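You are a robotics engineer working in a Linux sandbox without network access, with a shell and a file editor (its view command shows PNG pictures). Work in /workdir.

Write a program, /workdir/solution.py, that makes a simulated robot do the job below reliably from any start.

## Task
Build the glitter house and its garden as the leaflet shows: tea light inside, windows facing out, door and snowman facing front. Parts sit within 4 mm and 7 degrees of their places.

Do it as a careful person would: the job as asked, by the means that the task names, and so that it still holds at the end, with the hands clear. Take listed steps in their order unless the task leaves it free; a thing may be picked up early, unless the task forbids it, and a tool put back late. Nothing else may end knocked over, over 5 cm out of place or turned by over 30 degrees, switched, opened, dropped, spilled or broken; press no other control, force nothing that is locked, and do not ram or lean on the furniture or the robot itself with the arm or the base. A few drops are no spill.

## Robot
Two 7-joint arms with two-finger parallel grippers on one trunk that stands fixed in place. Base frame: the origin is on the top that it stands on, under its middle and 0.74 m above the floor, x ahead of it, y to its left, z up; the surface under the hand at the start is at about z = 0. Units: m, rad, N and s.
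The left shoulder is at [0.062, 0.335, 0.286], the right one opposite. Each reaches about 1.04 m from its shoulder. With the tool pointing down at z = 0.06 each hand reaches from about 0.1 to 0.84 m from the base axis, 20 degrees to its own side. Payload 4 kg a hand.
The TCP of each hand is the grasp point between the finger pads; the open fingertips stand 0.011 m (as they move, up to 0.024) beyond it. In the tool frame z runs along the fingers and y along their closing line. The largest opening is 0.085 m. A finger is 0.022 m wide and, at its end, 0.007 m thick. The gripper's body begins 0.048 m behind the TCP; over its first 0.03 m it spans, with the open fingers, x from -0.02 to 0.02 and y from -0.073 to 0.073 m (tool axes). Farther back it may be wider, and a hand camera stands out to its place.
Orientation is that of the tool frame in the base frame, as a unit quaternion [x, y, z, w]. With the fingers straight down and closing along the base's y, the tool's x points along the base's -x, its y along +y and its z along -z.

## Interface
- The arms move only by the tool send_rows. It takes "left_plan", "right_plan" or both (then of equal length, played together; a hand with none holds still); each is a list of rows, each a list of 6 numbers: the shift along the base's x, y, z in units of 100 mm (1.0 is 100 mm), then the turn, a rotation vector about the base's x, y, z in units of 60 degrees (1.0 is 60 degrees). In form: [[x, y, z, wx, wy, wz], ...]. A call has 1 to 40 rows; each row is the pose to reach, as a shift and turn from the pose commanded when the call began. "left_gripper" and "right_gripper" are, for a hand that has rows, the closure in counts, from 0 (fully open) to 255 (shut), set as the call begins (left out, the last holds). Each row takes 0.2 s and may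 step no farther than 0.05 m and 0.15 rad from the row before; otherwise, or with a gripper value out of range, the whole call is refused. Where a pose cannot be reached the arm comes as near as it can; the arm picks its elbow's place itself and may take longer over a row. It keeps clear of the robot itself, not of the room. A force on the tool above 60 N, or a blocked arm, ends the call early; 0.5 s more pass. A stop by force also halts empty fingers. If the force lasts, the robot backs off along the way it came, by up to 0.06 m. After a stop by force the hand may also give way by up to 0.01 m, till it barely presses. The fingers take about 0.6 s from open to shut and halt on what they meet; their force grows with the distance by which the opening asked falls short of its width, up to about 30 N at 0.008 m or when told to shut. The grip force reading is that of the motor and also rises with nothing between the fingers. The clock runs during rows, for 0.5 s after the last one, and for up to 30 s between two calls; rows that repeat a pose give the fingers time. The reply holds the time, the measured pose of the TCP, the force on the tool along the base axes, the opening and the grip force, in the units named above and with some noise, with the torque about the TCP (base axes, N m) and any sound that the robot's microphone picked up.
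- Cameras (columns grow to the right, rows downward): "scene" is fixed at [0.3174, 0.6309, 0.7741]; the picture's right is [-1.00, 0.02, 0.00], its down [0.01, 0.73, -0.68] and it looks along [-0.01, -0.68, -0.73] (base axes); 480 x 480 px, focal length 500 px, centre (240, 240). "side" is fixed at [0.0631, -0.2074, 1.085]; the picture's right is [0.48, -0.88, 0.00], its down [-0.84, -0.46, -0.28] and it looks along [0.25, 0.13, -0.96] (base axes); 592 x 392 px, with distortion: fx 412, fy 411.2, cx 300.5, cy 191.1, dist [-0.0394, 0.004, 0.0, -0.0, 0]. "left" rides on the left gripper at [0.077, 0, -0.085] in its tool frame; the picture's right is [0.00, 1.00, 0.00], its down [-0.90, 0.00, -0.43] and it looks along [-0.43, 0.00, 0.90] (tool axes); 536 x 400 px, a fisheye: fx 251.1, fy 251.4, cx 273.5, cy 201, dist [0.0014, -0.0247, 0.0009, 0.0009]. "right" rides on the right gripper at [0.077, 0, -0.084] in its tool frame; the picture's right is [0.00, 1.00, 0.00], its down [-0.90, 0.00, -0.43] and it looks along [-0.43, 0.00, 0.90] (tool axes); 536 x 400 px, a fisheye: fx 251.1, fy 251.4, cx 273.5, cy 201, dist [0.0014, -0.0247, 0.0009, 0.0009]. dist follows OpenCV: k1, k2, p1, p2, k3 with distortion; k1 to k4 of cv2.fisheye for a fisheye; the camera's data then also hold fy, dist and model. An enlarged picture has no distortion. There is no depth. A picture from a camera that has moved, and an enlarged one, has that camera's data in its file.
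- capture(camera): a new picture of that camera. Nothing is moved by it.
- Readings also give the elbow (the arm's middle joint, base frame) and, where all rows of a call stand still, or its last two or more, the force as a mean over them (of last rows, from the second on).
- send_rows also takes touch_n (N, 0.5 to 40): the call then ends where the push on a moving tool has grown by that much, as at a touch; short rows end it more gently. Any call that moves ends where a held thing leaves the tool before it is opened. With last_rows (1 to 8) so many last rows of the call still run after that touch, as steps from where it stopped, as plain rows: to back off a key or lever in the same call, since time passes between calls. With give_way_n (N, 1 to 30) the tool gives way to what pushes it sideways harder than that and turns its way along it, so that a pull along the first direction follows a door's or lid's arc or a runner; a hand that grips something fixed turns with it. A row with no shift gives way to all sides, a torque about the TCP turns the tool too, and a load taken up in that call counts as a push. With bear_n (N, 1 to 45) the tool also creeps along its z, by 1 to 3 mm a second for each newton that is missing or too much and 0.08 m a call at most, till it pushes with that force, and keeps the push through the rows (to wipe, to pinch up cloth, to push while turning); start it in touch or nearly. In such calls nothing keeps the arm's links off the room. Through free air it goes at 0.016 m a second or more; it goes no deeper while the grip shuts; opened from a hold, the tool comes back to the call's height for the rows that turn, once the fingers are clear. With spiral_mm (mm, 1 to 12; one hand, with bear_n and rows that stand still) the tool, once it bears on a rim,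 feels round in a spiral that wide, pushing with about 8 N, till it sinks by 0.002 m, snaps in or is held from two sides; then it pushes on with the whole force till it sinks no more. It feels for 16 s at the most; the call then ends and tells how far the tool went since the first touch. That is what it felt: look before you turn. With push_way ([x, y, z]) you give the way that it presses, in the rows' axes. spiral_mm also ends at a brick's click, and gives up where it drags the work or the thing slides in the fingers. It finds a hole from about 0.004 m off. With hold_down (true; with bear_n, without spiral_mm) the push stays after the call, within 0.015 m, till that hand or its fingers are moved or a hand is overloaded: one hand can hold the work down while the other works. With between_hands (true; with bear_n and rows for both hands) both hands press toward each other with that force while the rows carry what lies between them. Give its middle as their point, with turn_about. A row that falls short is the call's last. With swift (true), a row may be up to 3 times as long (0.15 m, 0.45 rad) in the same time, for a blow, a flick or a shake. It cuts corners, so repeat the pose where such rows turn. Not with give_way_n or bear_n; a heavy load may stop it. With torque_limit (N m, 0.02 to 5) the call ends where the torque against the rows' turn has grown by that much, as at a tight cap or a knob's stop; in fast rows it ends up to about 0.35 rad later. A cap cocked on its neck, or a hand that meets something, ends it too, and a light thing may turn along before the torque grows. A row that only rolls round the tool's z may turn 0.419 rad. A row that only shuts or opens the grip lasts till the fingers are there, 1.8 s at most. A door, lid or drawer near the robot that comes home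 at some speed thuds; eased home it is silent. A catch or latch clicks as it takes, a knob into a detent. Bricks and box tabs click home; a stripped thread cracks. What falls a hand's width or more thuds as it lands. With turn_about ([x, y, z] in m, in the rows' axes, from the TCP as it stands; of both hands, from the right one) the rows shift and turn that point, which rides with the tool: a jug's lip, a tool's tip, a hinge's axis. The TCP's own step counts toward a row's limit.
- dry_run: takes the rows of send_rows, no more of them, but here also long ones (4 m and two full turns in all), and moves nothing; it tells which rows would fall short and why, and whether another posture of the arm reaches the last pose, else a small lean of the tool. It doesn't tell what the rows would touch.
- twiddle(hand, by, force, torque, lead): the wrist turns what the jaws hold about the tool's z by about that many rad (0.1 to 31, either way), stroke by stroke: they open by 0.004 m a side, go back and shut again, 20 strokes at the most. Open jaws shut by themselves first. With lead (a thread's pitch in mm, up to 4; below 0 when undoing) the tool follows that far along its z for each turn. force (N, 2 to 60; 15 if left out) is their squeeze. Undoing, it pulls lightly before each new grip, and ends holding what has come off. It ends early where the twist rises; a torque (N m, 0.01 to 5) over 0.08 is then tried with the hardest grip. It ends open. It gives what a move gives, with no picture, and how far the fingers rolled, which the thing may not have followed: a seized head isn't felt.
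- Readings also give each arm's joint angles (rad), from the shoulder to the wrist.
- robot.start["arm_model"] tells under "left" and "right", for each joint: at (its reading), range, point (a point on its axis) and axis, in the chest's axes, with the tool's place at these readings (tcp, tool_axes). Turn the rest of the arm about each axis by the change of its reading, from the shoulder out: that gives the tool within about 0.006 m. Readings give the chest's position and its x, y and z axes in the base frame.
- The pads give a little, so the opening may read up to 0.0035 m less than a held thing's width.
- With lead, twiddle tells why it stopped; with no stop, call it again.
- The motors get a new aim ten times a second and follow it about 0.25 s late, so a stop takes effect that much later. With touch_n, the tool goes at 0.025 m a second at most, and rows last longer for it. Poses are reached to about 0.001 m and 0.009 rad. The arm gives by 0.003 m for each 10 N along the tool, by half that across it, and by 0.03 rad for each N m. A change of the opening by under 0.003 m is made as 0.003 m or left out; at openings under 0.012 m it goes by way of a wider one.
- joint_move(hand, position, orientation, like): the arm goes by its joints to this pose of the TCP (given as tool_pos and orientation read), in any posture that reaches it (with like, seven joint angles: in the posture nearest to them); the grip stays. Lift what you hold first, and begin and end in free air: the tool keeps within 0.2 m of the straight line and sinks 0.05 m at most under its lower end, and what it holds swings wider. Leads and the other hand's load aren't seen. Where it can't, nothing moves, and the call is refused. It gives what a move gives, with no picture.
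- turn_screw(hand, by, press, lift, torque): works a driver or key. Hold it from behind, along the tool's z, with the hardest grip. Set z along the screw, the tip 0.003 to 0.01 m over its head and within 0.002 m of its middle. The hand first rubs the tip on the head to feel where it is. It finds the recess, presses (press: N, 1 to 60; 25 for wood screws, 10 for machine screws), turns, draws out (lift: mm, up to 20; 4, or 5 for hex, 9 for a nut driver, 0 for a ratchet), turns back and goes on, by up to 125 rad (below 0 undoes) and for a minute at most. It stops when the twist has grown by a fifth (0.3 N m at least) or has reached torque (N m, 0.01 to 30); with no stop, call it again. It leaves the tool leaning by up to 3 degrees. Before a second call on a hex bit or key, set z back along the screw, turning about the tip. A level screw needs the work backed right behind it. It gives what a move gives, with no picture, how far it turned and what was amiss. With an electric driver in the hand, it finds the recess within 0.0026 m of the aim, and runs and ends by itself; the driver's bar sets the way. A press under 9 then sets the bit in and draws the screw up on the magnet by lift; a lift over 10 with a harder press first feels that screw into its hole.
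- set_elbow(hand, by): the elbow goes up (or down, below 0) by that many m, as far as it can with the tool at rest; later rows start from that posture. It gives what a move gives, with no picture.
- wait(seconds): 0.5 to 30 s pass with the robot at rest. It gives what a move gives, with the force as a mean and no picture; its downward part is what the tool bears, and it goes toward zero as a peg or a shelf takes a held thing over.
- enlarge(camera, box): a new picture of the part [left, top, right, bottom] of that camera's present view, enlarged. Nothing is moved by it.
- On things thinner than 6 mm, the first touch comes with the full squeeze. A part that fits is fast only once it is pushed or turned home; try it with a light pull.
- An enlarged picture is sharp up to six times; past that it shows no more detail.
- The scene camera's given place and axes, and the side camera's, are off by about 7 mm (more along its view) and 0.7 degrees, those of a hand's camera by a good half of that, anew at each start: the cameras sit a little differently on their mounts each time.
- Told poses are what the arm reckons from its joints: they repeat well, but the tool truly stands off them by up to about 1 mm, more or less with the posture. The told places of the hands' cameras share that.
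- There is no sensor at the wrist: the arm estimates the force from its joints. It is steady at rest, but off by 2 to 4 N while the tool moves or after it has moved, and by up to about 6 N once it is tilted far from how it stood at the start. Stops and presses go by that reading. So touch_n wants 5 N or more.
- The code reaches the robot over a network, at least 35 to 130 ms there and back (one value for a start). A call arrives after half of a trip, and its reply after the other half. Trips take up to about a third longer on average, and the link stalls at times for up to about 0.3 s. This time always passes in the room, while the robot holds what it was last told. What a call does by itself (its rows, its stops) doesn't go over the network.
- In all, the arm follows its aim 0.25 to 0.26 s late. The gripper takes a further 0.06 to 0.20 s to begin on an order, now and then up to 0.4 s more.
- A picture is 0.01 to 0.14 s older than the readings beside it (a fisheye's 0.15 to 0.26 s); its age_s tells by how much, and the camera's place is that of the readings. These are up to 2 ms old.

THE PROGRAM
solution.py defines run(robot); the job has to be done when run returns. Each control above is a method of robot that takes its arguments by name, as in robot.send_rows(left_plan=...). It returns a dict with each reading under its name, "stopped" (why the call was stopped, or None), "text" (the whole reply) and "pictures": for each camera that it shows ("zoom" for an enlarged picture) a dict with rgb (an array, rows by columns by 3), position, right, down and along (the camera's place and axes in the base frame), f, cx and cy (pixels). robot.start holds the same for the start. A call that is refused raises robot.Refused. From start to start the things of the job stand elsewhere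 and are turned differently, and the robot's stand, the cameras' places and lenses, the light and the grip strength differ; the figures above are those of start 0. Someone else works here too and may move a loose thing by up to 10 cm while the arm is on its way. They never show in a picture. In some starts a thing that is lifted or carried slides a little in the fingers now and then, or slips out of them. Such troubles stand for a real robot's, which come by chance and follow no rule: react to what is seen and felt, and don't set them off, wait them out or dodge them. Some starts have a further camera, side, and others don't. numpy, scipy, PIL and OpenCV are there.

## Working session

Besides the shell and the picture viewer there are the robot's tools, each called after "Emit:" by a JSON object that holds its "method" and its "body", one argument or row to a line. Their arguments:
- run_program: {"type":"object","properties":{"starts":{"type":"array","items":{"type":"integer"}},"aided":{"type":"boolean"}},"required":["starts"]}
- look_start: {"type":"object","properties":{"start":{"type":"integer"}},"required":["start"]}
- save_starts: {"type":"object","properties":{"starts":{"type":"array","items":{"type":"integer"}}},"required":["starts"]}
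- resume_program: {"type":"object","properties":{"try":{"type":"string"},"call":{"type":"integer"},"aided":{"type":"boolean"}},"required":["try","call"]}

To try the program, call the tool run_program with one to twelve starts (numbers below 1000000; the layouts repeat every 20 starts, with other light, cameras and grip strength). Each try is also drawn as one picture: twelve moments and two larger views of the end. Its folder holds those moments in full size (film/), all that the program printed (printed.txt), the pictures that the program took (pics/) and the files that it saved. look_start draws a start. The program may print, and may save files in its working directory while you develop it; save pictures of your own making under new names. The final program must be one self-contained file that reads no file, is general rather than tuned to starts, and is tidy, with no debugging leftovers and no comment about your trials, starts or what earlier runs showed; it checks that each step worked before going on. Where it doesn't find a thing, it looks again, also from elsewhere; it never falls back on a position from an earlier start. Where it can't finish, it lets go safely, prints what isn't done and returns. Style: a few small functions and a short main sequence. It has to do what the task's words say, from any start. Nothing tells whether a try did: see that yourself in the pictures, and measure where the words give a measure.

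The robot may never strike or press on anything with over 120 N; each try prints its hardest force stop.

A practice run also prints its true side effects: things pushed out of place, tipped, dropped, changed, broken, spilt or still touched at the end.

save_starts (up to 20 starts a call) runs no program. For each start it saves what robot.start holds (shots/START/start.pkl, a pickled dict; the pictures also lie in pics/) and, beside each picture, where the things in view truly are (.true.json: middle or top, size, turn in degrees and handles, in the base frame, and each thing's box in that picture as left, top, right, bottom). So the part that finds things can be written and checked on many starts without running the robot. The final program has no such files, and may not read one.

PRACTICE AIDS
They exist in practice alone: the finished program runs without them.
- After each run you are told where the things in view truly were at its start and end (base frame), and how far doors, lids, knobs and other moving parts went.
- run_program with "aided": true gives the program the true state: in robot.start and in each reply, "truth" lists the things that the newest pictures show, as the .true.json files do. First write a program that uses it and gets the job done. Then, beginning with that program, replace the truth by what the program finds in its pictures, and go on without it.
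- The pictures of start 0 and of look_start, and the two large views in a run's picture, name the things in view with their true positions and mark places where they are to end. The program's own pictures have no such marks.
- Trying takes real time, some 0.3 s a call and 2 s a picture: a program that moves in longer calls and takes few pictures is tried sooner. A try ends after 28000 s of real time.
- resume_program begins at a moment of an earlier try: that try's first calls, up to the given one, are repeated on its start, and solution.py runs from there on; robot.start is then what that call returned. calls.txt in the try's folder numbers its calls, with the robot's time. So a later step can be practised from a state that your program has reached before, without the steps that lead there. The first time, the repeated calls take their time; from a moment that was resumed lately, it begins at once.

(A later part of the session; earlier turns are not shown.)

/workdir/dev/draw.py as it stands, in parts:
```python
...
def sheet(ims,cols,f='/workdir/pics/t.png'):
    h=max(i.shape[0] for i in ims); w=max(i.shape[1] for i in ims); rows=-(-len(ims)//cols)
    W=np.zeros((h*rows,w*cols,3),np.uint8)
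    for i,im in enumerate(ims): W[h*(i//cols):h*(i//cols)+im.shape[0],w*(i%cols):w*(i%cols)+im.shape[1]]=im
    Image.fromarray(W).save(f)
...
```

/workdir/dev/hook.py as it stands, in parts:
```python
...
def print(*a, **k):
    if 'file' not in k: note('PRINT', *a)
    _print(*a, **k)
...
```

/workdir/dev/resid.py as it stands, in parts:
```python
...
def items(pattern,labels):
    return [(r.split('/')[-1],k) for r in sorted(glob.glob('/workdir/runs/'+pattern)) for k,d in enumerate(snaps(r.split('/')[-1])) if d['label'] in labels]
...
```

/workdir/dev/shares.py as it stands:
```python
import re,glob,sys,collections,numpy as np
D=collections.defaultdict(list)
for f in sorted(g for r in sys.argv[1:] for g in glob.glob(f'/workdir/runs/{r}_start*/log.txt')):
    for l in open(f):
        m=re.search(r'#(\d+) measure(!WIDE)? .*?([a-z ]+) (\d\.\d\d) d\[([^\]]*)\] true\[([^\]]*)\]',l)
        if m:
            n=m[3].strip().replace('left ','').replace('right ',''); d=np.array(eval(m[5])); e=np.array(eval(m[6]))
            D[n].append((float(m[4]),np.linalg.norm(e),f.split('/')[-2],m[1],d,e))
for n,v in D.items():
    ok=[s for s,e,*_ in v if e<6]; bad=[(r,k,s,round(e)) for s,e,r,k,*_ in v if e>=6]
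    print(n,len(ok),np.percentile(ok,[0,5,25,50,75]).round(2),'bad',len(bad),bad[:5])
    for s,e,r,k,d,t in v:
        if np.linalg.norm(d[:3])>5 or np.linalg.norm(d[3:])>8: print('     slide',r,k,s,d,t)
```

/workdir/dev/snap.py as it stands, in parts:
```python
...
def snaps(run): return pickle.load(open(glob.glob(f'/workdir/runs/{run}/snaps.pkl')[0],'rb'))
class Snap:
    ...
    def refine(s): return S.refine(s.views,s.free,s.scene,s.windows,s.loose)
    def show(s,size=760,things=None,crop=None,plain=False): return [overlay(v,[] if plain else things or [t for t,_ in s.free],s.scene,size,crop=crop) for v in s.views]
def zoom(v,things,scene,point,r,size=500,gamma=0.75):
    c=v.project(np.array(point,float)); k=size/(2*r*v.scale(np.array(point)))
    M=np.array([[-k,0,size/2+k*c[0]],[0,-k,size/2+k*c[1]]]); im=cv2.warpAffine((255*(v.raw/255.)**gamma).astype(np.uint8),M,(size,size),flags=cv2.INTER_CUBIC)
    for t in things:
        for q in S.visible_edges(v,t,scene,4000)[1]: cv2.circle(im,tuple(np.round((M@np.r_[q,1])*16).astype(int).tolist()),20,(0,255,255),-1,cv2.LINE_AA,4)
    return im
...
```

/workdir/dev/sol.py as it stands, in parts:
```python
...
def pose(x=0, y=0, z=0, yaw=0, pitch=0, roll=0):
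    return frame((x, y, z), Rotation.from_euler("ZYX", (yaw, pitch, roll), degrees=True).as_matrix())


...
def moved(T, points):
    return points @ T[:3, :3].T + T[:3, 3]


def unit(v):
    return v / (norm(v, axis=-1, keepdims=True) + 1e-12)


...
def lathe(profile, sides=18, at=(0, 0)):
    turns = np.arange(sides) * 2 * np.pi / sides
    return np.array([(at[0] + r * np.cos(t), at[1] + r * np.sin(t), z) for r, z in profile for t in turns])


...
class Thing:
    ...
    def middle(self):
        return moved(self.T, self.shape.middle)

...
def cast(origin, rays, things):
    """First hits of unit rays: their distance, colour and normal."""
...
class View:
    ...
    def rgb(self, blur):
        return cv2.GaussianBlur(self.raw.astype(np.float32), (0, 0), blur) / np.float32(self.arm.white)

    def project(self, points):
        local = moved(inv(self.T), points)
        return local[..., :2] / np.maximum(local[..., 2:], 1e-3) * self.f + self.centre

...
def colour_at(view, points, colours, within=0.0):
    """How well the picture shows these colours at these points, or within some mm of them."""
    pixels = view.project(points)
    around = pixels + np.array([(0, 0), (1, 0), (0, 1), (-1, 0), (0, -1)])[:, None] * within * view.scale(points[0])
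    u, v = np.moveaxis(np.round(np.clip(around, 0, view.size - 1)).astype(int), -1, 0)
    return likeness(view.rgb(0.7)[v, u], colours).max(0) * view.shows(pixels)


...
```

```bash
cd /workdir/dev; export OMP_NUM_THREADS=1; cat > _t.py <<'EOF'
from snap import *
ims=[]
for run,k in (('024_start80',15),('024_start92',16),('024_start81',None)):
    if k is None: k=[i for i,d in enumerate(snaps(run)) if d['label']=='measure'][0]
    s=Snap(run,k); p=s.by['tea light']
    for v in s.views: ims.append(zoom(v,[],s.scene,p.middle(),45,430))
sheet([ims[i] for i in (0,2,4,1,3,5)],3)
EOF
python3 _t.py
```

```text
(no output)
```

View /workdir/pics/t.png

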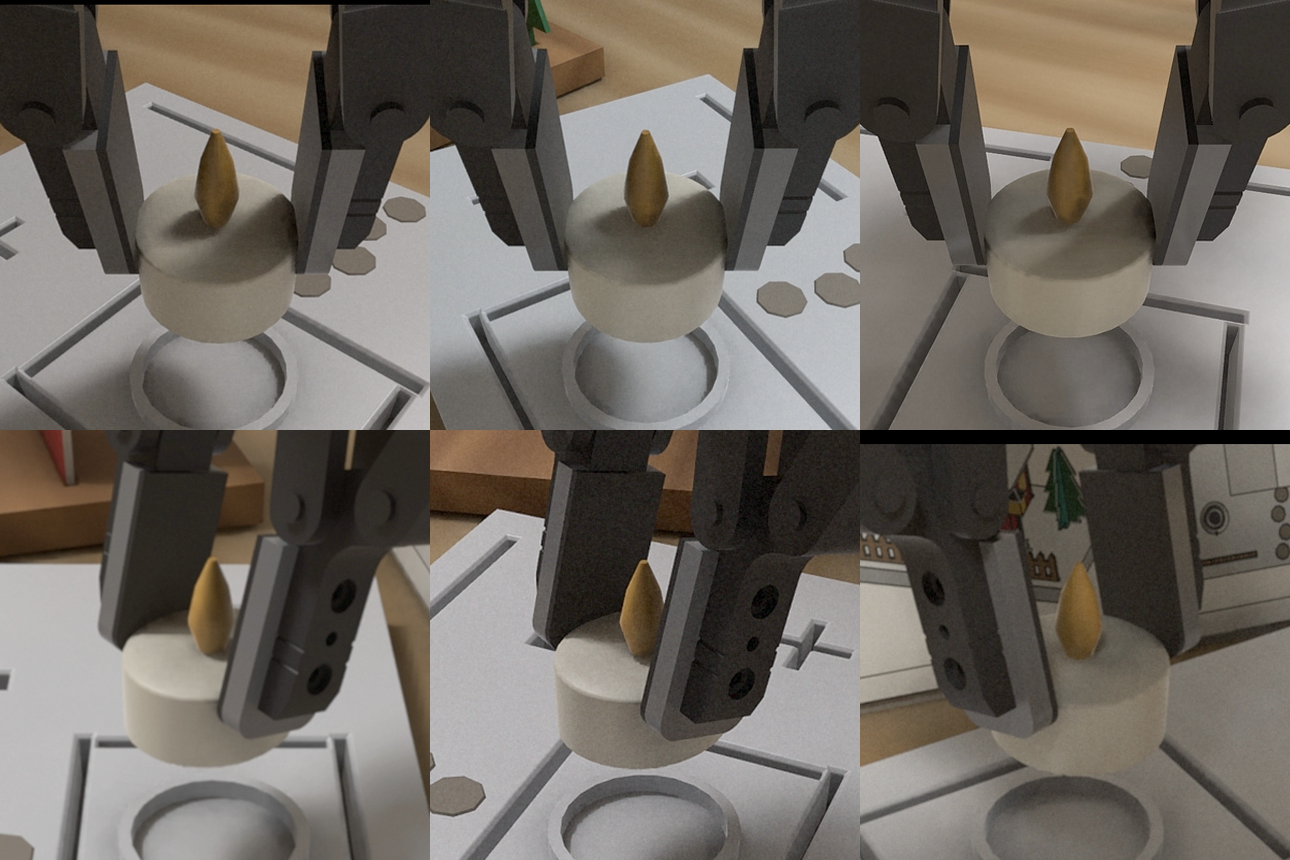

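```bash
cd /workdir; sed -n 103,107p runs/024_start80/calls.txt; sed -n 110,114p runs/024_start92/calls.txt; cat > solution.py <<'EOF'
def run(robot):
    def grip(counts):
        r = robot.send_rows(left_plan=[[0] * 6] * 4, left_gripper=counts)
        return round(r["left_finger_gap"] * 1000, 1), r["left_gripper_force"]
    for counts in (136, 139, 141, 143, 145, 147, 149, 152, 156, 160, 166, 175, 255):
        grip(115)
        print(counts, round(85.6 * (1 - counts / 255), 1), grip(counts))
EOF
```

```text
103 221.8 s enlarge
104 222.8 s send_rows
105 224.6 s send_rows
106 226.2 s send_rows
107 227.7 s send_rows
110 235.9 s enlarge
111 237.0 s send_rows
112 238.7 s send_rows
113 240.5 s send_rows
114 242.0 s send_rows
```

Emit:
{"method": "resume_program", "body": {
  "try": "024_start80",
  "call": 105
}}

```text
start 80: the program ran to its end; ended at 267 s after 26 calls; force stops 0; side effects: house light is still touched; picture: runs/025_start80/film.png
truly, at the start (base frame, m): snowy base middle [0.369, -0.046, 0.013], turned -99.0 degrees; battery tea light middle [0.305, 0.155, 0.037], turned 0.0 degrees; door wall middle [0.365, 0.303, 0.066], turned -84.0 degrees; back wall middle [0.421, 0.309, 0.066], turned -84.0 degrees; side wall middle [0.381, 0.192, 0.042], turned -84.0 degrees; side wall middle [0.433, 0.198, 0.042], turned -84.0 degrees; house roof middle [0.394, -0.459, 0.049], turned 74.0 degrees; green tree half middle [0.234, -0.289, 0.057], turned -82.0 degrees; teal tree half middle [0.345, -0.274, 0.057], turned -82.0 degrees; green tree half middle [0.29, -0.282, 0.057], turned -82.0 degrees; teal tree half middle [0.401, -0.267, 0.057], turned -82.0 degrees; picket fence middle [0.255, 0.291, 0.029], turned -84.0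 degrees; picket fence middle [0.31, 0.297, 0.029], turned -84.0 degrees; snowman body middle [0.125, -0.416, 0.025], turned 94.0 degrees; snowman head middle [0.143, -0.38, 0.012], turned 93.0 degrees; street lamp middle [0.265, -0.442, 0.053], turned -82.0 degrees
truly, at the end (base frame, m): snowy base middle [0.369, -0.046, 0.013], turned -99.0 degrees; battery tea light middle [0.304, 0.156, 0.037], turned -1.0 degrees; door wall middle [0.365, 0.303, 0.066], turned -84.0 degrees; back wall middle [0.421, 0.309, 0.066], turned -84.0 degrees; side wall middle [0.381, 0.192, 0.042], turned -84.0 degrees; side wall middle [0.433, 0.198, 0.042], turned -84.0 degrees; house roof middle [0.394, -0.459, 0.049], turned 74.0 degrees; green tree half middle [0.234, -0.289, 0.057], turned -82.0 degrees; teal tree half middle [0.345, -0.274, 0.057], turned -82.0 degrees; green tree half middle [0.29, -0.282, 0.057], turned -82.0 degrees; teal tree half middle [0.401, -0.267, 0.057], turned -82.0 degrees; picket fence middle [0.255, 0.291, 0.029], turned -84.0 degrees; picket fence middle [0.31, 0.297, 0.029], turned -84.0 degrees; snowman body middle [0.125, -0.416, 0.025], turned 94.0 degrees; snowman head middle [0.143, -0.38, 0.012], turned 93.0 degrees; street lamp middle [0.265, -0.442, 0.053], turned -82.0 degrees
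136 39.9 (40.4, 0.2)
139 38.9 (38.4, 0.0)
141 38.3 (38.4, 0.0)
143 37.6 (37.6, 0.6)
145 36.9 (37.6, 2.6)
147 36.3 (37.2, 3.6)
149 35.6 (37.2, 5.3)
152 34.6 (37.2, 7.9)
156 33.2 (37.2, 14.1)
160 31.9 (37.2, 19.7)
166 29.9 (37.2, 24.9)
175 26.9 (36.4, 34.4)
255 0.0 (35.2, 37.6)
```

```bash
cd /workdir; grep -n "install street lamp DONE" runs/024_start87/log.txt; sed -n '/install street lamp DONE/,$p' runs/024_start87/log.txt | sed -e 's/, /,/g' -e 's/  */ /g' | cut -c1-200 | head -24; echo; grep "snowman body" runs/024_start87/log.txt | head -4 | sed -e 's/, /,/g' -e 's/  */ /g' | cut -c1-200; echo == 96; sed -n '/install snowman head DONE/,$p' runs/024_start96/log.txt | sed -e 's/, /,/g' -e 's/  */ /g' | cut -c1-200 | head -44
```

```text
213: 471  817.2 install street lamp DONE
 471 817.2 install street lamp DONE
 477 830.5 choose snowman body right on base lean 15/15 grip [0.0,0.0,29.0]
 480 835.7 #88 check snowman body 0.07 d[0.1,-0.3,0.2,0.3,0.1,-0.0] true[-52.6,10.4,-8.8] y35.0/-134 t114/0.4
 480 835.7 #88 check!WIDE snowman body 0.07 d[0.1,-0.3,0.2,0.3,0.0,0.0] true[-52.7,10.4,-8.7] y35.0/-134 t114/0.4
 480 835.7 pick RAISED Lost snowman body
 486 846.4 spot #89 snowman body 0.38 [204.1,-429.5,24.9,93.9,75.0,53.2]
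 489 853.4 fit_closely #90 examine snowman body 0.94 1v True col 0.95 [205.0,-428.6,20.3,78.5,73.6,50.7] true[-0.5,0.2,-0.1] y52.0/81 t102/102.4
 492 861.6 fit_closely #91 examine snowman body 0.91 2v True col 0.95 [204.4,-427.9,19.5,81.3,71.3,53.2] true[0.1,-0.5,0.8] y52.0/80 t102/102.3
 492 861.6 find_again snowman body
 494 866.3 choose snowman body NONE
 494 866.3 PRINT Stopped,as there is no way to grip the snowman body. Not in place: snowman body,snowman head,left fence,right fence.
 494 866.3 END real 1472 cpu 161

 51 83.5 spot #1 snowman body 0.45 [287.2,-439.9,0.3,6.9,0.7,-73.2]
 71 152.6 fit_closely #6 examine snowman body 0.96 1v True col 0.90 [285.1,-443.7,0.0,0.3,-0.3,-133.6] true[0.0,0.6,0.5] y152.0/-134 t0/0.3
 74 159.5 fit_closely #7 examine snowman body 0.98 2v True col 0.95 [285.1,-443.5,0.1,0.2,-0.0,-133.6] true[-0.0,0.5,0.4] y152.0/-134 t0/0.1
 477 830.5 choose snowman body right on base lean 15/15 grip [0.0,0.0,29.0]
== 96
 573 1017.0 install snowman head DONE
 580 1036.1 choose left fence left on wall rack lean 30/30 grip [0.0,0.0,34.0]
 583 1041.5 #109 check wall rack 0.82 | left fence 0.80 d[1.0,0.8,0.1,-1.6,0.0,-0.1] true[-1.7,-0.4,-2.1] y-90.0/-90 t0/1.6
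 586 1046.2 send_rows left gap 2.9 F [-2.6,-0.7,-0.5] z 52.9 
 587 1047.8 pick left fence
 590 1050.2 #110 check wall rack 0.57 d[0.4,-0.4,0.0,0.0,0.0,0.4] 
 596 1063.6 #111 measure wall rack 0.93 | left fence 0.78 d[-0.0,-0.0,-1.2,0.0,0.0,0.0] true[0.1,0.1,-0.7] y-90.0/-89 t0/0.3 seat[-0.2,-1.0,40.3,-0.3,-0.1,0.8]
 599 1066.8 #112 measure wall rack 0.89 | left fence 0.75 d[-0.1,0.0,-0.3,0.0,-0.1,0.0] true[0.2,-0.9,-0.6] y-91.0/-91 t0/0.1 seat[-0.1,-0.9,17.2,-0.0,0.1,-0.4]
 600 1075.3 send_rows left gap 2.9 F [-1.5,-0.3,-0.8] z 54.6 
 601 1076.6 send_rows left gap 2.9 F [-1.5,-0.3,-0.8] z 54.6 
 603 1076.6 #113 measure wall rack 0.88 | left fence 0.71 d[-0.6,-0.0,-0.3,0.0,-0.1,0.0] true[-0.0,-1.4,-0.1] y-90.0/-90 t1/0.5 seat[-0.1,0.6,-0.3,0.3,-0.5,0.2]
 603 1076.6 lower 17->-0.3
 607 1081.7 #114 measure wall rack 0.83 | left fence 0.76 d[-1.5,0.5,-2.7,-1.9,-1.6,-0.1] true[-1.4,-3.6,0.6] y-90.0/-90 t0/2.6 seat[-1.7,1.3,-3.0,-1.6,-2.1,0.2]
 607 1081.7 place left fence
 613 1096.8 choose left fence left on base lean 15/15 grip [36.0,0.0,32.0]
 616 1100.6 #115 check wall rack 0.77 | left fence 0.76 d[1.0,1.3,0.3,-1.4,-0.0,-0.0] true[-1.3,-0.1,-2.7] y-90.0/-90 t0/1.4
 619 1105.1 send_rows left gap 2.9 F [-2.1,0.1,-1.6] z 52.9 
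 620 1106.6 pick left fence
 624 1115.4 #116 check base 0.76 d[-0.9,-0.3,-0.0,0.0,-0.0,0.1] true[0.7,-0.3,-1.3] y-93.0/-93 t0/0.0
 629 1131.2 #117 measure base 0.91 true[-0.2,-0.4,-1.1] | left fence 0.79 d[-0.2,-0.0,-1.3,0.0,0.2,-0.0] true[-0.8,-0.6,-0.9] y87.0/87 t0/0.1 seat[-0.4,0.5,43.7,-0.0,0.1,-0.0]
 632 1134.6 #118 measure base 0.90 true[-0.3,-0.4,-1.0] | left fence 0.72 d[-0.1,-0.0,-0.3,0.0,-0.0,0.0] true[-0.8,-0.0,-0.4] y87.0/87 t0/0.2 seat[0.1,0.6,20.4,0.1,-0.0,-0.0]
 633 1143.1 send_rows left gap 2.9 F [0.8,2.0,-0.8] z 54.8 
 634 1144.4 send_rows left gap 2.9 F [0.7,1.8,-0.8] z 54.9 
 636 1144.4 #119 measure base 0.78 true[0.3,-0.6,-0.8] | left fence 0.55 d[-0.2,0.0,0.5,-0.0,0.3,-0.0] true[-0.3,-0.9,-1.2] y87.0/87 t0/0.3 seat[-0.3,-0.5,0.4,0.1,0.3,0.1]
 636 1144.4 lower 20->-0.3
 640 1149.7 #120 measure base 0.89 true[0.8,-0.4,-0.8] | left fence 0.62 d[-0.1,0.6,-1.1,-0.5,-0.2,-0.2] true[0.5,-0.7,-1.1] y87.0/87 t0/0.4 seat[-0.3,-0.3,-0.7,-0.4,0.1,-0.0]
 640 1149.7 place left fence
 640 1149.7 install left fence DONE
 646 1162.7 choose right fence left on base lean 30/30 grip [-14.0,0.0,34.0]
 649 1167.1 #121 check wall rack 0.77 | right fence 0.41 d[-1.2,1.1,0.2,-0.8,-0.0,-1.1] true[-0.7,-1.0,-3.0] y-90.0/-91 t0/0.8
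 649 1167.1 #121 check!WIDE wall rack 0.77 | right fence 0.41 d[-1.2,1.1,0.2,-0.8,-0.1,-1.1] true[-0.7,-1.0,-3.0] y-90.0/-91 t0/0.8
 649 1167.1 pick RAISED Lost right fence
 655 1178.2 spot #122 wall rack 0.52 [237.8,392.1,0.0,-0.0,-0.0,-92.0]
 658 1182.2 fit_closely #123 examine wall rack 0.85 1v True col 0.98 [237.3,395.5,0.0,-0.0,-0.0,-90.3] 
 661 1189.4 fit_closely #124 examine wall rack 0.86 2v True col 0.98 [237.1,395.3,0.0,-0.0,-0.0,-90.3] 
 661 1189.4 find_again wall rack
 667 1204.1 spot #125 right fence -0.10 [131.2,327.4,29.6,110.7,-33.3,-43.2]
 672 1214.4 fit_closely #126 examine right fence 0.49 1v False col 0.87 [115.9,285.6,3.9,17.7,86.6,123.0] true[36.4,139.9,16.5] y-90.0/149 t0/68.9
 676 1226.6 fit_closely #127 examine right fence 0.43 2v False col 0.83 [95.0,303.1,8.2,48.1,88.0,77.7] true[45.8,132.9,20.8] y-90.0/112 t0/89.9
 676 1226.6 spot #127 right fence -0.05 [116.6,453.4,17.0,-61.1,72.9,-75.1]
 678 1238.3 joint_move right gap 85.3 F [0.4,-0.7,-0.7] z 330.5 
 702 1269.3 joint_move left gap 85.3 F [-1.1,1.3,-2.6] z 330.4 
 723 1293.0 spot #127 right fence 0.37 [602.5,-83.5,1.3,41.4,-34.1,-74.0]
 726 1300.0 fit_closely #128 examine right fence 0.13 1v False col 0.67 [586.1,-64.1,2.7,-4.9,-56.9,155.5] true[-397.7,238.1,9.0] y87.0/165 t0/40.0
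```

```bash
cd /workdir/dev; export OMP_NUM_THREADS=1; cat > _t.py <<'EOF'
from snap import *
ims=[]
s=Snap('024_start96',121); print(s.refine()); p=s.by['right fence']
ims+= [zoom(s.views[0],t,s.scene,p.middle(),62,500) for t in ([],[p])]
s=Snap('024_start96',125); ims+=s.show(500,plain=True)[:1]
s=Snap('024_start87',91); s.refine(); ims+=s.show(500)
s=Snap('024_start87',89); ims+=s.show(500,plain=True)[:1]
sheet(ims,3)
EOF
python3 _t.py
```

```text
[np.float64(0.7821782178217822), np.float64(0.4444444444444444)]
```

View /workdir/pics/t.png

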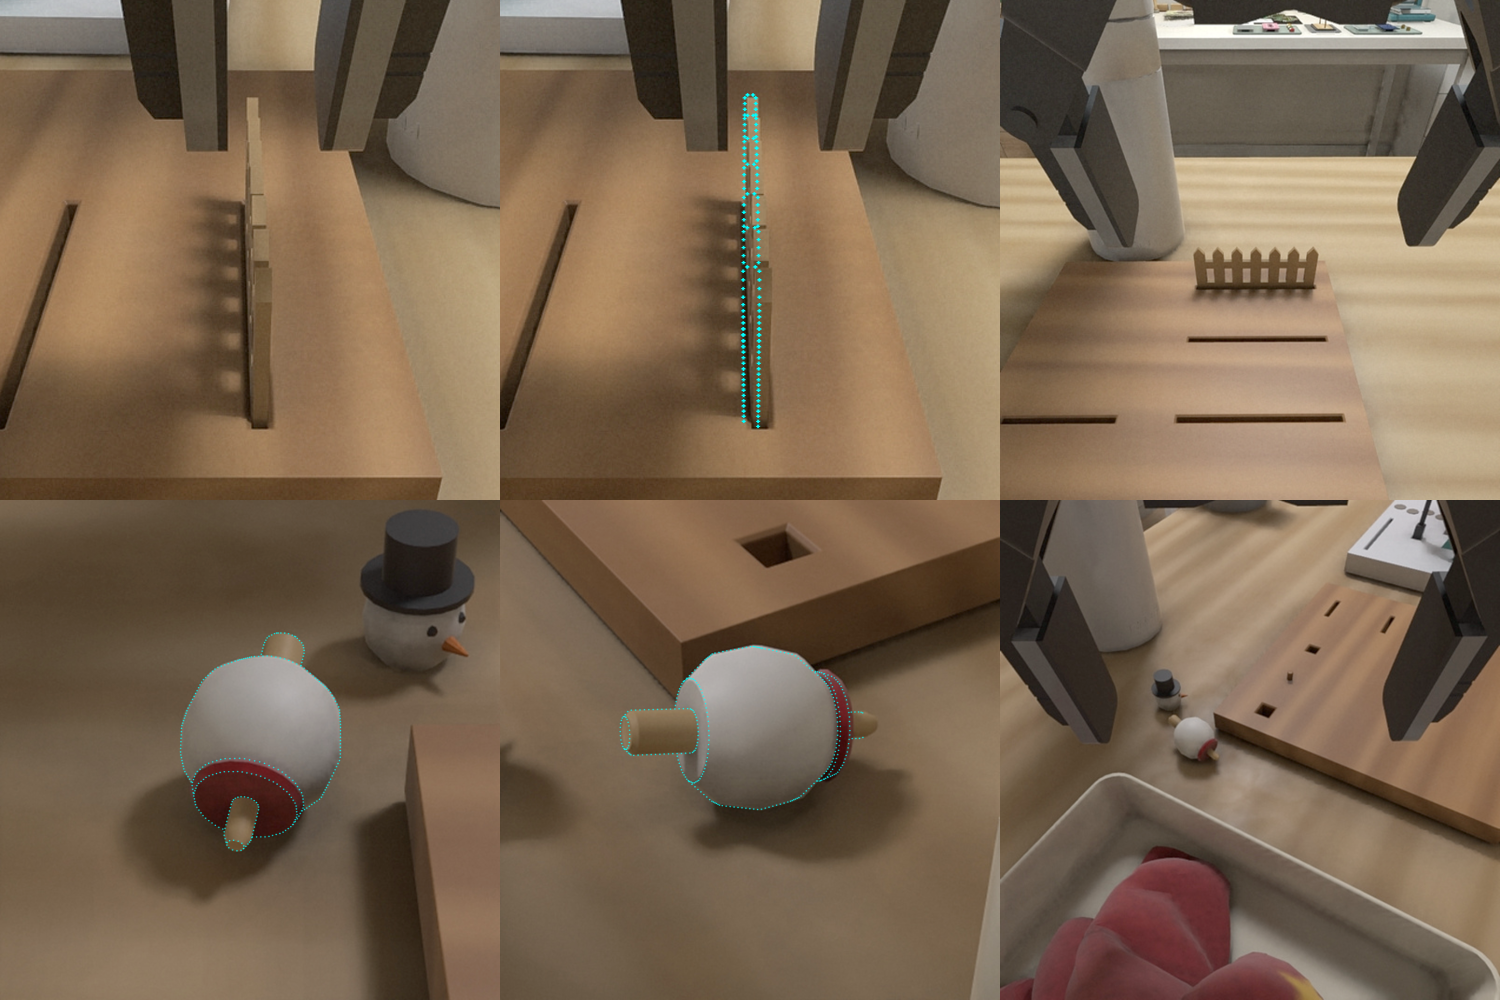

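```bash
cd /workdir/dev; export OMP_NUM_THREADS=1; cat plan_at.py; python3 plan_at.py 024_start87 91 "snowman body" 2>&1 | cut -c1-200 | head -30; python3 shares.py 024 2>&1 | cut -c1-200 | head -24
```

```text
# plan for a part in the scene of a snap: plan_at.py RUN k part
import sys,os; A=sys.argv[1:]; sys.argv[1:]=[]
from fake import *
from snap import snaps,SHAPES
def builder(run,k):
    class R: start=pickle.load(open('/workdir/shots/0/start.pkl','rb'))
    b=FB(R); by={t.name:t for t in [b.base,*b.racks,*b.parts]}; things=snaps(run)[k]['things']
    for n,T,c in things:
        t=by.setdefault(n,S.Thing(n,SHAPES[n])); t.put(T); b.scene.append(t)
    for n,T,c in things:
        if c in by: by[n].put(T,by[c])
    for a in b.arms: a.reset_posture()
    return b,by
if __name__=='__main__':
    b,by=builder(A[0],int(A[1])); print([(n,t.T[:2,3].round().tolist()) for n,t in by.items() if n in('leaflet','base','wall rack')]); b.install(by[A[2]])
[('base', [309.0, 18.0]), ('wall rack', [334.0, 300.0]), ('leaflet', [501.0, 32.0])]
    NO PLAN snowman body 7 [ 228. -433.   15.]
Traceback (most recent call last):
  File "/workdir/dev/plan_at.py", line 15, in <module>
    b,by=builder(A[0],int(A[1])); print([(n,t.T[:2,3].round().tolist()) for n,t in by.items() if n in('leaflet','base','wall rack')]); b.install(by[A[2]])
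                                                                                                                                       ~~~~~~~~~^^^^^^^^^^
  File "/workdir/dev/sol.py", line 1620, in install
    raise Stuck(f"there is no way to grip the {part.name}")
sol.Stuck: there is no way to grip the snowman body
tea light 56 [0.61 0.65 0.73 0.78 0.85] bad 0 []
     slide 024_start98 14 0.91 [ 4.6  0.4  0.7  2.  -8.9 -0. ] [2.5 0.3 1.7]
back wall 48 [0.77 0.81 0.84 0.88 0.92] bad 0 []
     slide 024_start87 18 0.95 [-0.4 -0.  -6.   0.   0.1  0. ] [ 0.6 -0.3  0.1]
door wall 50 [0.66 0.71 0.79 0.84 0.88] bad 0 []
wall 144 [0.75 0.79 0.89 0.93 0.95] bad 0 []
roof 51 [0.81 0.86 0.9  0.91 0.93] bad 0 []
     slide 024_start81 46 0.92 [ 7.3  0.2 -4.5  0.3 -6.3 -0.2] [ 0.1 -0.3 -0.4]
green tree half 96 [0.6  0.7  0.8  0.86 0.9 ] bad 1 [('024_start84', '58', 0.34, 12)]
teal tree half 204 [0.64 0.79 0.85 0.89 0.92] bad 0 []
     slide 024_start84 78 0.93 [ 5.9  0.  -2.7  0.  -3.5  0. ] [-0.1  0.1  0.8]
street lamp 48 [0.64 0.72 0.76 0.8  0.84] bad 0 []
snowman body 52 [0.68 0.76 0.81 0.86 0.89] bad 0 []
     slide 024_start85 92 0.93 [  0.7  -4.4  -2.5 -10.3  -0.9   0. ] [-0.1 -0.  -0.1]
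snowman head 71 [0.79 0.82 0.86 0.9  0.92] bad 0 []
fence 96 [0.55 0.65 0.75 0.81 0.89] bad 0 []
```

```bash
cd /workdir/dev; export OMP_NUM_THREADS=1; WHY=1 python3 plan_at.py 024_start87 91 "snowman body" 2>&1 | cut -c1-200 | head -11; cd ..; echo; grep -h " check " runs/02[34]_*/log.txt | grep -v WIDE | grep -E "fence|wall|tree|lamp" | python3 -c "
import sys,re,collections,numpy as np
d=collections.defaultdict(list)
for l in sys.stdin:
    for n,s in re.findall(r'(?:check|\|) ([a-z ]+) (\d\.\d\d)',l): d[n.replace('left ','').replace('right ','')].append(float(s))
for n,v in d.items(): print(n,len(v),sorted(v)[:6],np.median(v))
"; for s in 90 82 81 80; do echo == $s; sed -n '/install snowman body DONE/,/install snowman head DONE/p' runs/024_start$s/log.txt | grep -E "choose|RAISED|PRINT|SLID|gap.*z" | sed -e 's/, /,/g' -e 's/  */ /g' | cut -c1-120 | head -24; done
```

```text
[('base', [309.0, 18.0]), ('wall rack', [334.0, 300.0]), ('leaflet', [501.0, 32.0])]
    NO PLAN snowman body 7 [ 228. -433.   15.]
      (np.float64(-3.4), 'tree rack') 6 right 0.92 [  2.  12. 169.] inf
      (np.float64(-3.9), 'tree rack') 6 right 1.07 [  2.  12. -11.] inf
      (np.float64(-5.7), 'tray') 4 right 1.09 [  5.  27. -11.] inf
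      (np.float64(-8.0), 'tray') 4 right 0.59 [  5.  27. 169.] inf
      (np.float64(-14.8), 'tray') 3 right 0.53 [  8.  42. 169.] inf
      (np.float64(-15.7), 'tray') 3 right 0.54 [  8.  42. 169.] inf
      (np.float64(-30.1), 'trunk') 2 left 1.09 [ -9. -47. 169.] inf
      (np.float64(-30.2), 'trunk') 2 left 1.09 [ -9. -47. -11.] inf
Traceback (most recent call last):

wall rack 141 [0.43, 0.5, 0.53, 0.53, 0.54, 0.55] 0.76
back wall 23 [0.71, 0.74, 0.75, 0.89, 0.93, 0.96] 0.97
door wall 23 [0.66, 0.7, 0.73, 0.76, 0.84, 0.86] 0.93
wall 47 [0.75, 0.78, 0.79, 0.81, 0.84, 0.87] 0.97
tree rack 121 [0.5, 0.56, 0.56, 0.56, 0.57, 0.59] 0.83
green tree half 44 [0.69, 0.7, 0.72, 0.73, 0.73, 0.74] 0.85
teal tree half 47 [0.73, 0.75, 0.75, 0.75, 0.77, 0.77] 0.92
street lamp 24 [0.4, 0.55, 0.82, 0.83, 0.84, 0.85] 0.89
fence 44 [0.35, 0.41, 0.42, 0.43, 0.45, 0.49] 0.75
== 90
 514 884.8 choose snowman head right on table lean 26/60 grip [4.0,-4.0,19.0]
 520 900.0 send_rows right gap 23.7 F [-0.7,-1.0,1.2] z 30.0 
 529 917.8 lower RAISED Trouble it has shifted too far in the hand
 530 921.5 place RAISED Trouble it has shifted too far in the hand
 530 921.5 PRINT snowman head: it has shifted too far in the hand
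 531 922.8 send_rows right gap 23.7 F [-3.3,-0.2,0.9] z 94.9 
 573 926.9 choose snowman head right on table lean 60/60 grip [6.0,-0.0,19.0]
 581 968.7 lower RAISED Trouble it has shifted too far in the hand
 582 972.0 place RAISED Trouble it has shifted too far in the hand
 582 972.0 PRINT snowman head: it has shifted too far in the hand
 583 973.4 send_rows right gap 23.7 F [1.0,2.1,-3.1] z 93.6 
 588 979.0 choose snowman head right on table lean 61/60 grip [4.0,-5.0,19.0]
 596 999.7 lower RAISED Trouble it has shifted too far in the hand
 597 1002.1 place RAISED Trouble it has shifted too far in the hand
 597 1002.1 PRINT snowman head: it has shifted too far in the hand
 598 1003.5 send_rows right gap 23.7 F [-2.9,1.6,0.6] z 93.1 
 602 1007.1 choose snowman head right on table lean 61/60 grip [6.0,-0.0,19.0]
 610 1029.2 lower RAISED Trouble it has shifted too far in the hand
 611 1031.5 place RAISED Trouble it has shifted too far in the hand
 611 1031.5 PRINT snowman head: it has shifted too far in the hand
 612 1032.9 send_rows right gap 23.7 F [0.0,-0.1,-1.5] z 93.5 
 616 1037.7 choose snowman head right on table lean 60/60 grip [5.0,-5.0,20.0]
 628 1053.8 send_rows right gap 23.7 F [1.6,2.9,0.0] z 26.7 
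 629 1055.1 send_rows right gap 23.7 F [1.7,2.9,0.3] z 26.7 
== 82
 505 862.4 choose snowman head right on table lean 23/60 grip [-0.0,3.0,35.0]
 511 880.8 send_rows right gap 14.9 F [0.4,0.5,-0.7] z 30.9 
 519 898.3 lower RAISED Trouble it has shifted too far in the hand
 520 901.9 place RAISED Trouble it has shifted too far in the hand
 520 901.9 PRINT snowman head: it has shifted too far in the hand
 521 903.3 send_rows right gap 14.9 F [-1.0,1.1,0.5] z 110.1 
 529 908.2 choose snowman head right on table lean 60/60 grip [-1.0,4.0,35.0]
 540 936.2 send_rows right gap 14.9 F [-2.7,-0.6,3.3] z 42.9 
 541 937.6 send_rows right gap 14.9 F [-2.6,-0.6,3.7] z 42.9 
 553 957.5 choose snowman head left on snowman body lean 0/0 grip [0.0,0.0,31.0]
 559 968.4 send_rows left gap 14.9 F [1.0,-1.5,1.1] z 45.3 
 573 995.4 send_rows left gap 14.9 F [0.7,-1.2,4.8] z 93.7 
 574 996.8 send_rows left gap 14.9 F [0.9,-1.2,4.6] z 93.7 
== 81
 516 907.4 joint_move right gap 42.2 F [-1.3,-3.3,0.4] z 330.0 
 518 907.4 choose snowman head right on table lean 22/60 grip [3.0,1.0,35.0]
 524 922.4 send_rows right gap 14.8 F [0.6,-2.9,1.9] z 29.9 
 536 943.8 send_rows right gap 14.8 F [-0.9,-2.9,5.5] z 41.6 
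 537 945.2 send_rows right gap 14.8 F [-0.9,-3.0,5.4] z 41.6 
 548 962.6 choose snowman head left on snowman body lean 0/0 grip [0.0,0.0,31.0]
 555 977.8 send_rows left gap 14.8 F [0.9,0.6,0.5] z 46.3 
 568 995.5 send_rows left gap 14.8 F [1.4,0.2,3.1] z 94.9 
 569 997.0 send_rows left gap 14.8 F [1.4,0.4,3.2] z 94.9 
== 80
 534 935.0 joint_move right gap 41.5 F [0.3,-1.9,-3.2] z 330.0 
 536 935.0 choose snowman head right on table lean 40/45 grip [-4.0,5.0,36.0]
 542 956.5 send_rows right gap 14.9 F [0.6,-1.7,-1.8] z 29.9 
 554 975.7 send_rows right gap 14.9 F [-1.4,-0.8,-1.0] z 46.1 
 555 977.1 send_rows right gap 14.9 F [-1.5,-0.8,-1.1] z 46.2 
 567 996.5 choose snowman head left on snowman body lean 0/0 grip [0.0,0.0,31.0]
 574 1011.8 send_rows left gap 14.9 F [0.8,0.0,-0.5] z 45.1 
 588 1035.3 send_rows left gap 14.9 F [0.1,-0.4,-0.4] z 93.6 
 589 1036.6 send_rows left gap 14.9 F [0.1,-0.4,-0.4] z 93.6 
```

```bash
cd /workdir; sed -n '/install snowman body DONE/,/install snowman head DONE/p' runs/024_start90/log.txt | grep -E "measure|check|dry" | sed -e 's/, /,/g' -e 's/  */ /g' -e 's/snowman //g' | cut -c1-170 | awk '/dry/{n++; if(n>2) next}1' | head -16;  sed -n '/install snowman body DONE/,/install snowman head DONE/p' runs/024_start82/log.txt | grep -E "measure|check" | sed -e 's/, /,/g' -e 's/  */ /g' -e 's/snowman //g' | cut -c1-170 | head -5; cat src/a_geometry.py | sed -n '1,75p'
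```

```text
 517 895.6 #94 check head 0.84 d[0.5,-0.0,-0.0,0.1,0.2,-0.0] true[-0.2,-0.1,-0.2] y-98.0/-98 t85/85.3
 529 917.8 #95 measure head 0.86 d[0.8,0.1,-0.2,-0.1,-0.2,-0.0] true[-0.4,0.4,0.0] y-16.0/-16 t0/0.4 seat[0.8,0.2,32.1,-0.1,-0.4,-0.1]
 529 917.8 #95 measure head 0.84 d[-0.0,-0.0,-0.0,-0.1,-0.0,0.0] true[-0.4,0.3,0.1] y-16.0/-65 t0/0.3 seat[0.7,0.2,32.0,-0.0,-0.3,-49.1]
 535 926.9 dry: right hand would fall short: row 23 (row 23: the arm would meet the robot's body; short by 0.026 m and 0.157 rad; another posture of the arm reaches the l
 536 926.9 dry: left hand would fall short: row 7,8,9,10,11,12,13,14,15,16,17,18,19,20 (row 7: the arm would meet the other arm; short by 0.006 m and 0.017 rad; another p
 581 968.7 #96 measure head 0.86 d[-0.7,0.0,0.0,0.2,0.1,-0.0] true[0.0,1.2,-0.2] y-124.0/-172 t1/0.3 seat[-0.6,0.5,33.3,-0.1,0.3,-0.0]
 581 968.7 #96 measure head 0.83 d[0.0,-0.1,-0.0,-0.0,-0.1,0.0] true[0.1,1.1,-0.1] y-124.0/-122 t1/0.2 seat[-0.5,0.5,33.2,0.1,0.2,50.0]
 596 999.7 #97 measure head 0.84 d[0.4,-0.4,-0.1,-0.0,0.1,0.0] true[-1.1,0.2,-0.1] y-22.0/-20 t1/0.4 seat[1.3,-0.2,33.2,0.4,0.3,-0.3]
 596 999.7 #97 measure head 0.88 d[-0.0,0.0,-0.1,0.1,0.0,-0.0] true[-1.1,0.2,-0.0] y-22.0/-70 t1/0.5 seat[1.3,-0.2,33.1,0.3,0.4,-50.3]
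 610 1029.2 #98 measure head 0.89 d[-1.1,-0.3,-0.3,-0.1,0.1,-0.0] true[-0.8,0.5,0.2] y-151.0/160 t0/0.2 seat[-0.6,-0.4,32.9,-0.2,-0.0,-0.1]
 610 1029.2 #98 measure head 0.90 d[-0.2,-0.1,0.0,-0.1,0.2,-0.0] true[-0.9,0.4,0.2] y-151.0/-150 t0/0.4 seat[-0.7,-0.6,32.9,-0.4,0.2,49.9]
 624 1049.8 #99 measure head 0.90 d[0.4,0.3,0.2,0.0,-0.1,0.0] true[-0.2,1.2,-0.0] y-154.0/-152 t0/0.2 seat[0.5,0.7,33.1,0.2,-0.1,0.0]
 627 1051.9 #100 measure head 0.91 d[0.1,0.2,0.0,0.1,-0.2,-0.0] true[-0.5,0.5,-0.6] y-153.0/-152 t0/0.4 seat[-0.2,0.2,7.7,0.4,-0.1,-0.1]
 631 1055.1 #101 measure head 0.90 d[0.0,-0.3,-0.0,-0.0,0.0,0.0] true[-0.4,1.1,-0.5] y-153.0/-152 t0/0.3 seat[-0.3,-0.3,0.6,-0.3,-0.0,-0.0]
 635 1058.8 #102 measure head 0.93 d[-0.2,0.1,-0.1,0.5,-0.1,0.0] true[-0.6,0.9,-0.3] y-153.0/-152 t0/0.3 seat[-0.4,-0.2,0.4,0.3,-0.2,-0.0]
 644 1081.8 #103 check head 0.92 d[-0.9,-0.4,0.3,-0.4,0.2,-0.0] true[-1.2,0.3,-0.6] y-153.0/-152 t0/0.2
 508 876.1 #94 check head 0.81 d[0.5,0.4,0.4,-0.1,0.1,0.0] true[-0.1,-1.0,-0.5] y-81.0/-78 t82/82.6
 519 898.3 #95 measure head 0.82 d[0.4,-1.0,-0.5,0.5,-1.5,0.0] true[0.4,-0.4,-0.4] y-21.0/-0 t2/1.6 seat[0.0,-1.2,32.5,0.5,-1.5,0.1]
 519 898.3 #95 measure head 0.84 d[0.1,0.1,0.1,-0.3,-0.1,0.0] true[0.3,-0.5,-0.5] y-21.0/-22 t2/1.5 seat[0.1,-1.2,32.6,0.5,-1.5,-21.9]
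 536 929.8 #96 measure head 0.82 d[-0.8,-0.0,0.1,0.3,0.6,-0.0] true[1.0,0.3,-0.1] y-26.0/-26 t0/0.4 seat[-0.4,0.2,33.2,0.4,0.3,-0.3]
 539 933.2 #97 measure head 0.83 d[0.1,0.2,-0.5,-1.0,-0.5,0.0] true[0.9,-0.4,0.2] y-25.0/-26 t0/0.7 seat[-0.5,0.6,7.9,-0.7,-0.2,0.1]
"""Builds the glitter house and its garden in the leaflet's order.

Every thing is modelled as a few convex solids. The hand cameras find the things by matching these models
to their pictures, and grips and paths are chosen by testing a model of the hand against them.
Lengths are in mm, angles in degrees unless said otherwise, poses are 4 x 4 matrices.
"""
import copy
import heapq
import itertools
from collections import Counter, namedtuple
from functools import lru_cache

import cv2
import numpy as np
from numpy.linalg import inv, norm
from scipy.ndimage import gaussian_filter1d
from scipy.spatial import ConvexHull
from scipy.spatial.transform import Rotation

UP = np.array([0.0, 0.0, 1.0])


class Trouble(Exception):
    """A step did not work out."""


class Stuck(Exception):
    """The job cannot be finished."""


class Lost(Trouble):
    """A thing is not where it was thought to be."""

    def __str__(self):
        return f"the {self.args[0].name} is not seen"


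# ---------------------------------------------------------------- geometry

def frame(position, rotation=np.eye(3)):
    T = np.eye(4)
    T[:3, :3], T[:3, 3] = rotation, position
    return T


def pose(x=0, y=0, z=0, yaw=0, pitch=0, roll=0):
    return frame((x, y, z), Rotation.from_euler("ZYX", (yaw, pitch, roll), degrees=True).as_matrix())


def nudge(d):
    """The pose of a shift d[:3] and a rotation vector d[3:]."""
    return frame(d[:3], cv2.Rodrigues(np.radians(d[3:]))[0])


def shifted(T, by):
    return frame(T[:3, 3] + by, T[:3, :3])


def moved(T, points):
    return points @ T[:3, :3].T + T[:3, 3]


def unit(v):
    return v / (norm(v, axis=-1, keepdims=True) + 1e-12)


def angle(a, b):
    return np.degrees(np.arccos(np.clip(np.sum(a * b, axis=-1), -1, 1)))


def turn_between(A, B):
    return np.degrees(Rotation.from_matrix(A[:3, :3].T @ B[:3, :3]).magnitude())


def yaw_of(T):
```

```bash
cd /workdir/dev; export OMP_NUM_THREADS=1; cat > _t.py <<'EOF'
from snap import *
ims=[]
for k in (95,97):
    s=Snap('024_start90',k); s.refine(); p=s.by['snowman head']
    ims+= [zoom(v,[p],s.scene,p.middle(),28,380) for v in s.views]
    for v in s.views:
        turns=np.arange(-180,180,10); pts=S.moved(p.T@S.pose(yaw=90),S.lathe([(r,S.NOSE_HEIGHT) for r in (11.5,13,14.5)],36)); eye=v.T[:3,3]
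        reach,colour,_=S.cast(eye,S.unit(pts-eye),s.scene+v.robot_parts); vis=((reach>S.norm(pts-eye,axis=1))|(colour==S.ORANGE))
        print(k,v.arm.side,vis.reshape(3,-1).sum(0)[13:24],S.colour_at(v,pts,S.ORANGE).reshape(3,-1).sum(0)[13:24].round(1))
sheet(ims,4)
EOF
python3 _t.py
```

```text
95 right [0 0 2 2 3 3 3 3 3 3 3] [0.  0.  0.  0.  0.  0.2 0.  0.  0.  0.  0. ]
95 left [0 0 0 0 1 2 2 3 3 2 1] [0.  0.  0.  0.  0.  0.6 0.  0.  0.  0.  0. ]
97 right [0 0 2 2 3 3 3 3 3 3 3] [0.  0.  0.  0.  0.  0.1 0.  0.  0.  0.  0. ]
97 left [0 0 0 0 0 0 1 1 2 2 0] [0. 0. 0. 0. 0. 0. 0. 0. 0. 0. 0.]
```

View /workdir/pics/t.png

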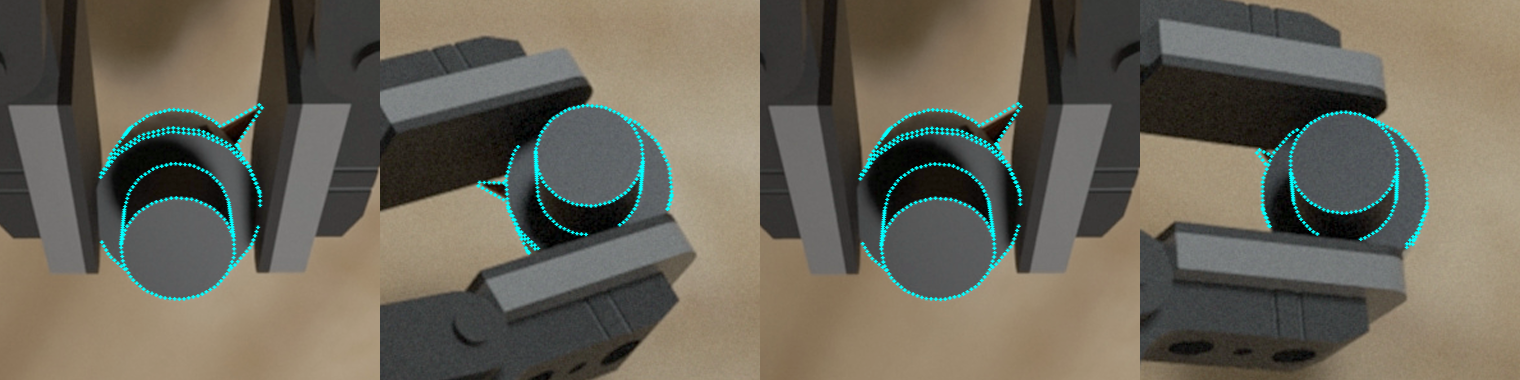

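```bash
cd /workdir/dev; export OMP_NUM_THREADS=1; cat > _t.py <<'EOF'
from snap import *
for k in (95,97):
    s=Snap('024_start90',k); s.refine(); p=s.by['snowman head']
    for v in s.views:
        pts=S.moved(p.T,np.array([(0,-r,S.NOSE_HEIGHT) for r in (11.5,13,14.5)])); u,w=np.round(v.project(pts)).astype(int).T
        print(k,v.rgb(0.7)[w,u].round(3).tolist())
EOF
python3 _t.py | sed 's/\(\.[0-9][0-9][0-9]\)[0-9]*/\1/g'; sed -n '75,236p' ../src/a_geometry.py | grep -n -A42 "^class Thing"
```

```text
95 [[0.076, 0.021, 0.004], [0.097, 0.028, 0.004], [0.129, 0.046, 0.010]]
95 [[0.349, 0.354, 0.361], [0.196, 0.140, 0.131], [0.172, 0.074, 0.029]]
97 [[0.104, 0.032, 0.009], [0.123, 0.039, 0.007], [0.228, 0.150, 0.089]]
97 [[0.209, 0.210, 0.209], [0.287, 0.282, 0.296], [0.277, 0.261, 0.257]]
107:class Thing:
108-    """A shape at a pose, T. It moves along with its carrier."""
109-
110-    rests, freedom, faint = None, (10, 10, 0, 0, 0, 4), False
111-
112-    def __init__(self, name, shape, T=np.eye(4), carrier=None):
113-        self.name, self.shape = name, shape
114-        self.put(T, carrier)
115-
116-    def put(self, T, carrier=None):
117-        self.carrier, self.local = carrier, T if carrier is None else inv(carrier.T) @ T
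118-
119-    T = property(lambda self: self.local if self.carrier is None else self.carrier.T @ self.local,
120-                 lambda self, T: self.put(T, self.carrier))
121-
122-    def rides_on(self, other):
123-        return self.carrier is other or isinstance(self.carrier, Thing) and self.carrier.rides_on(other)
124-
125-    def pose_on(self, other):
126-        return self.local if self.carrier is other else self.carrier.pose_on(other) @ self.local
127-
128-    def middle(self):
129-        return moved(self.T, self.shape.middle)
130-
131-    def slots(self):
132-        """Poses in which something would hold it upright."""
133-        return []
134-
135-    def settle(self):
136-        pass
137-
138-
139-def cast(origin, rays, things):
140-    """First hits of unit rays: their distance, colour and normal."""
141-    reach, colour, normal = np.full(len(rays), np.inf), np.full(len(rays), UNKNOWN), np.zeros((len(rays), 3))
142-
143-    def passing(o, d, body):
144-        to = body.middle - o
145-        return np.flatnonzero(d @ to > np.sqrt(to @ to - body.radius ** 2) if to @ to > body.radius ** 2 else np.ones(len(d)))
146-
147-    for thing in things:
148-        R, o, d = thing.T[:3, :3], moved(inv(thing.T), origin), rays @ thing.T[:3, :3]
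149-        near, hits = passing(o, d, thing.shape), np.zeros(len(rays), bool)
```

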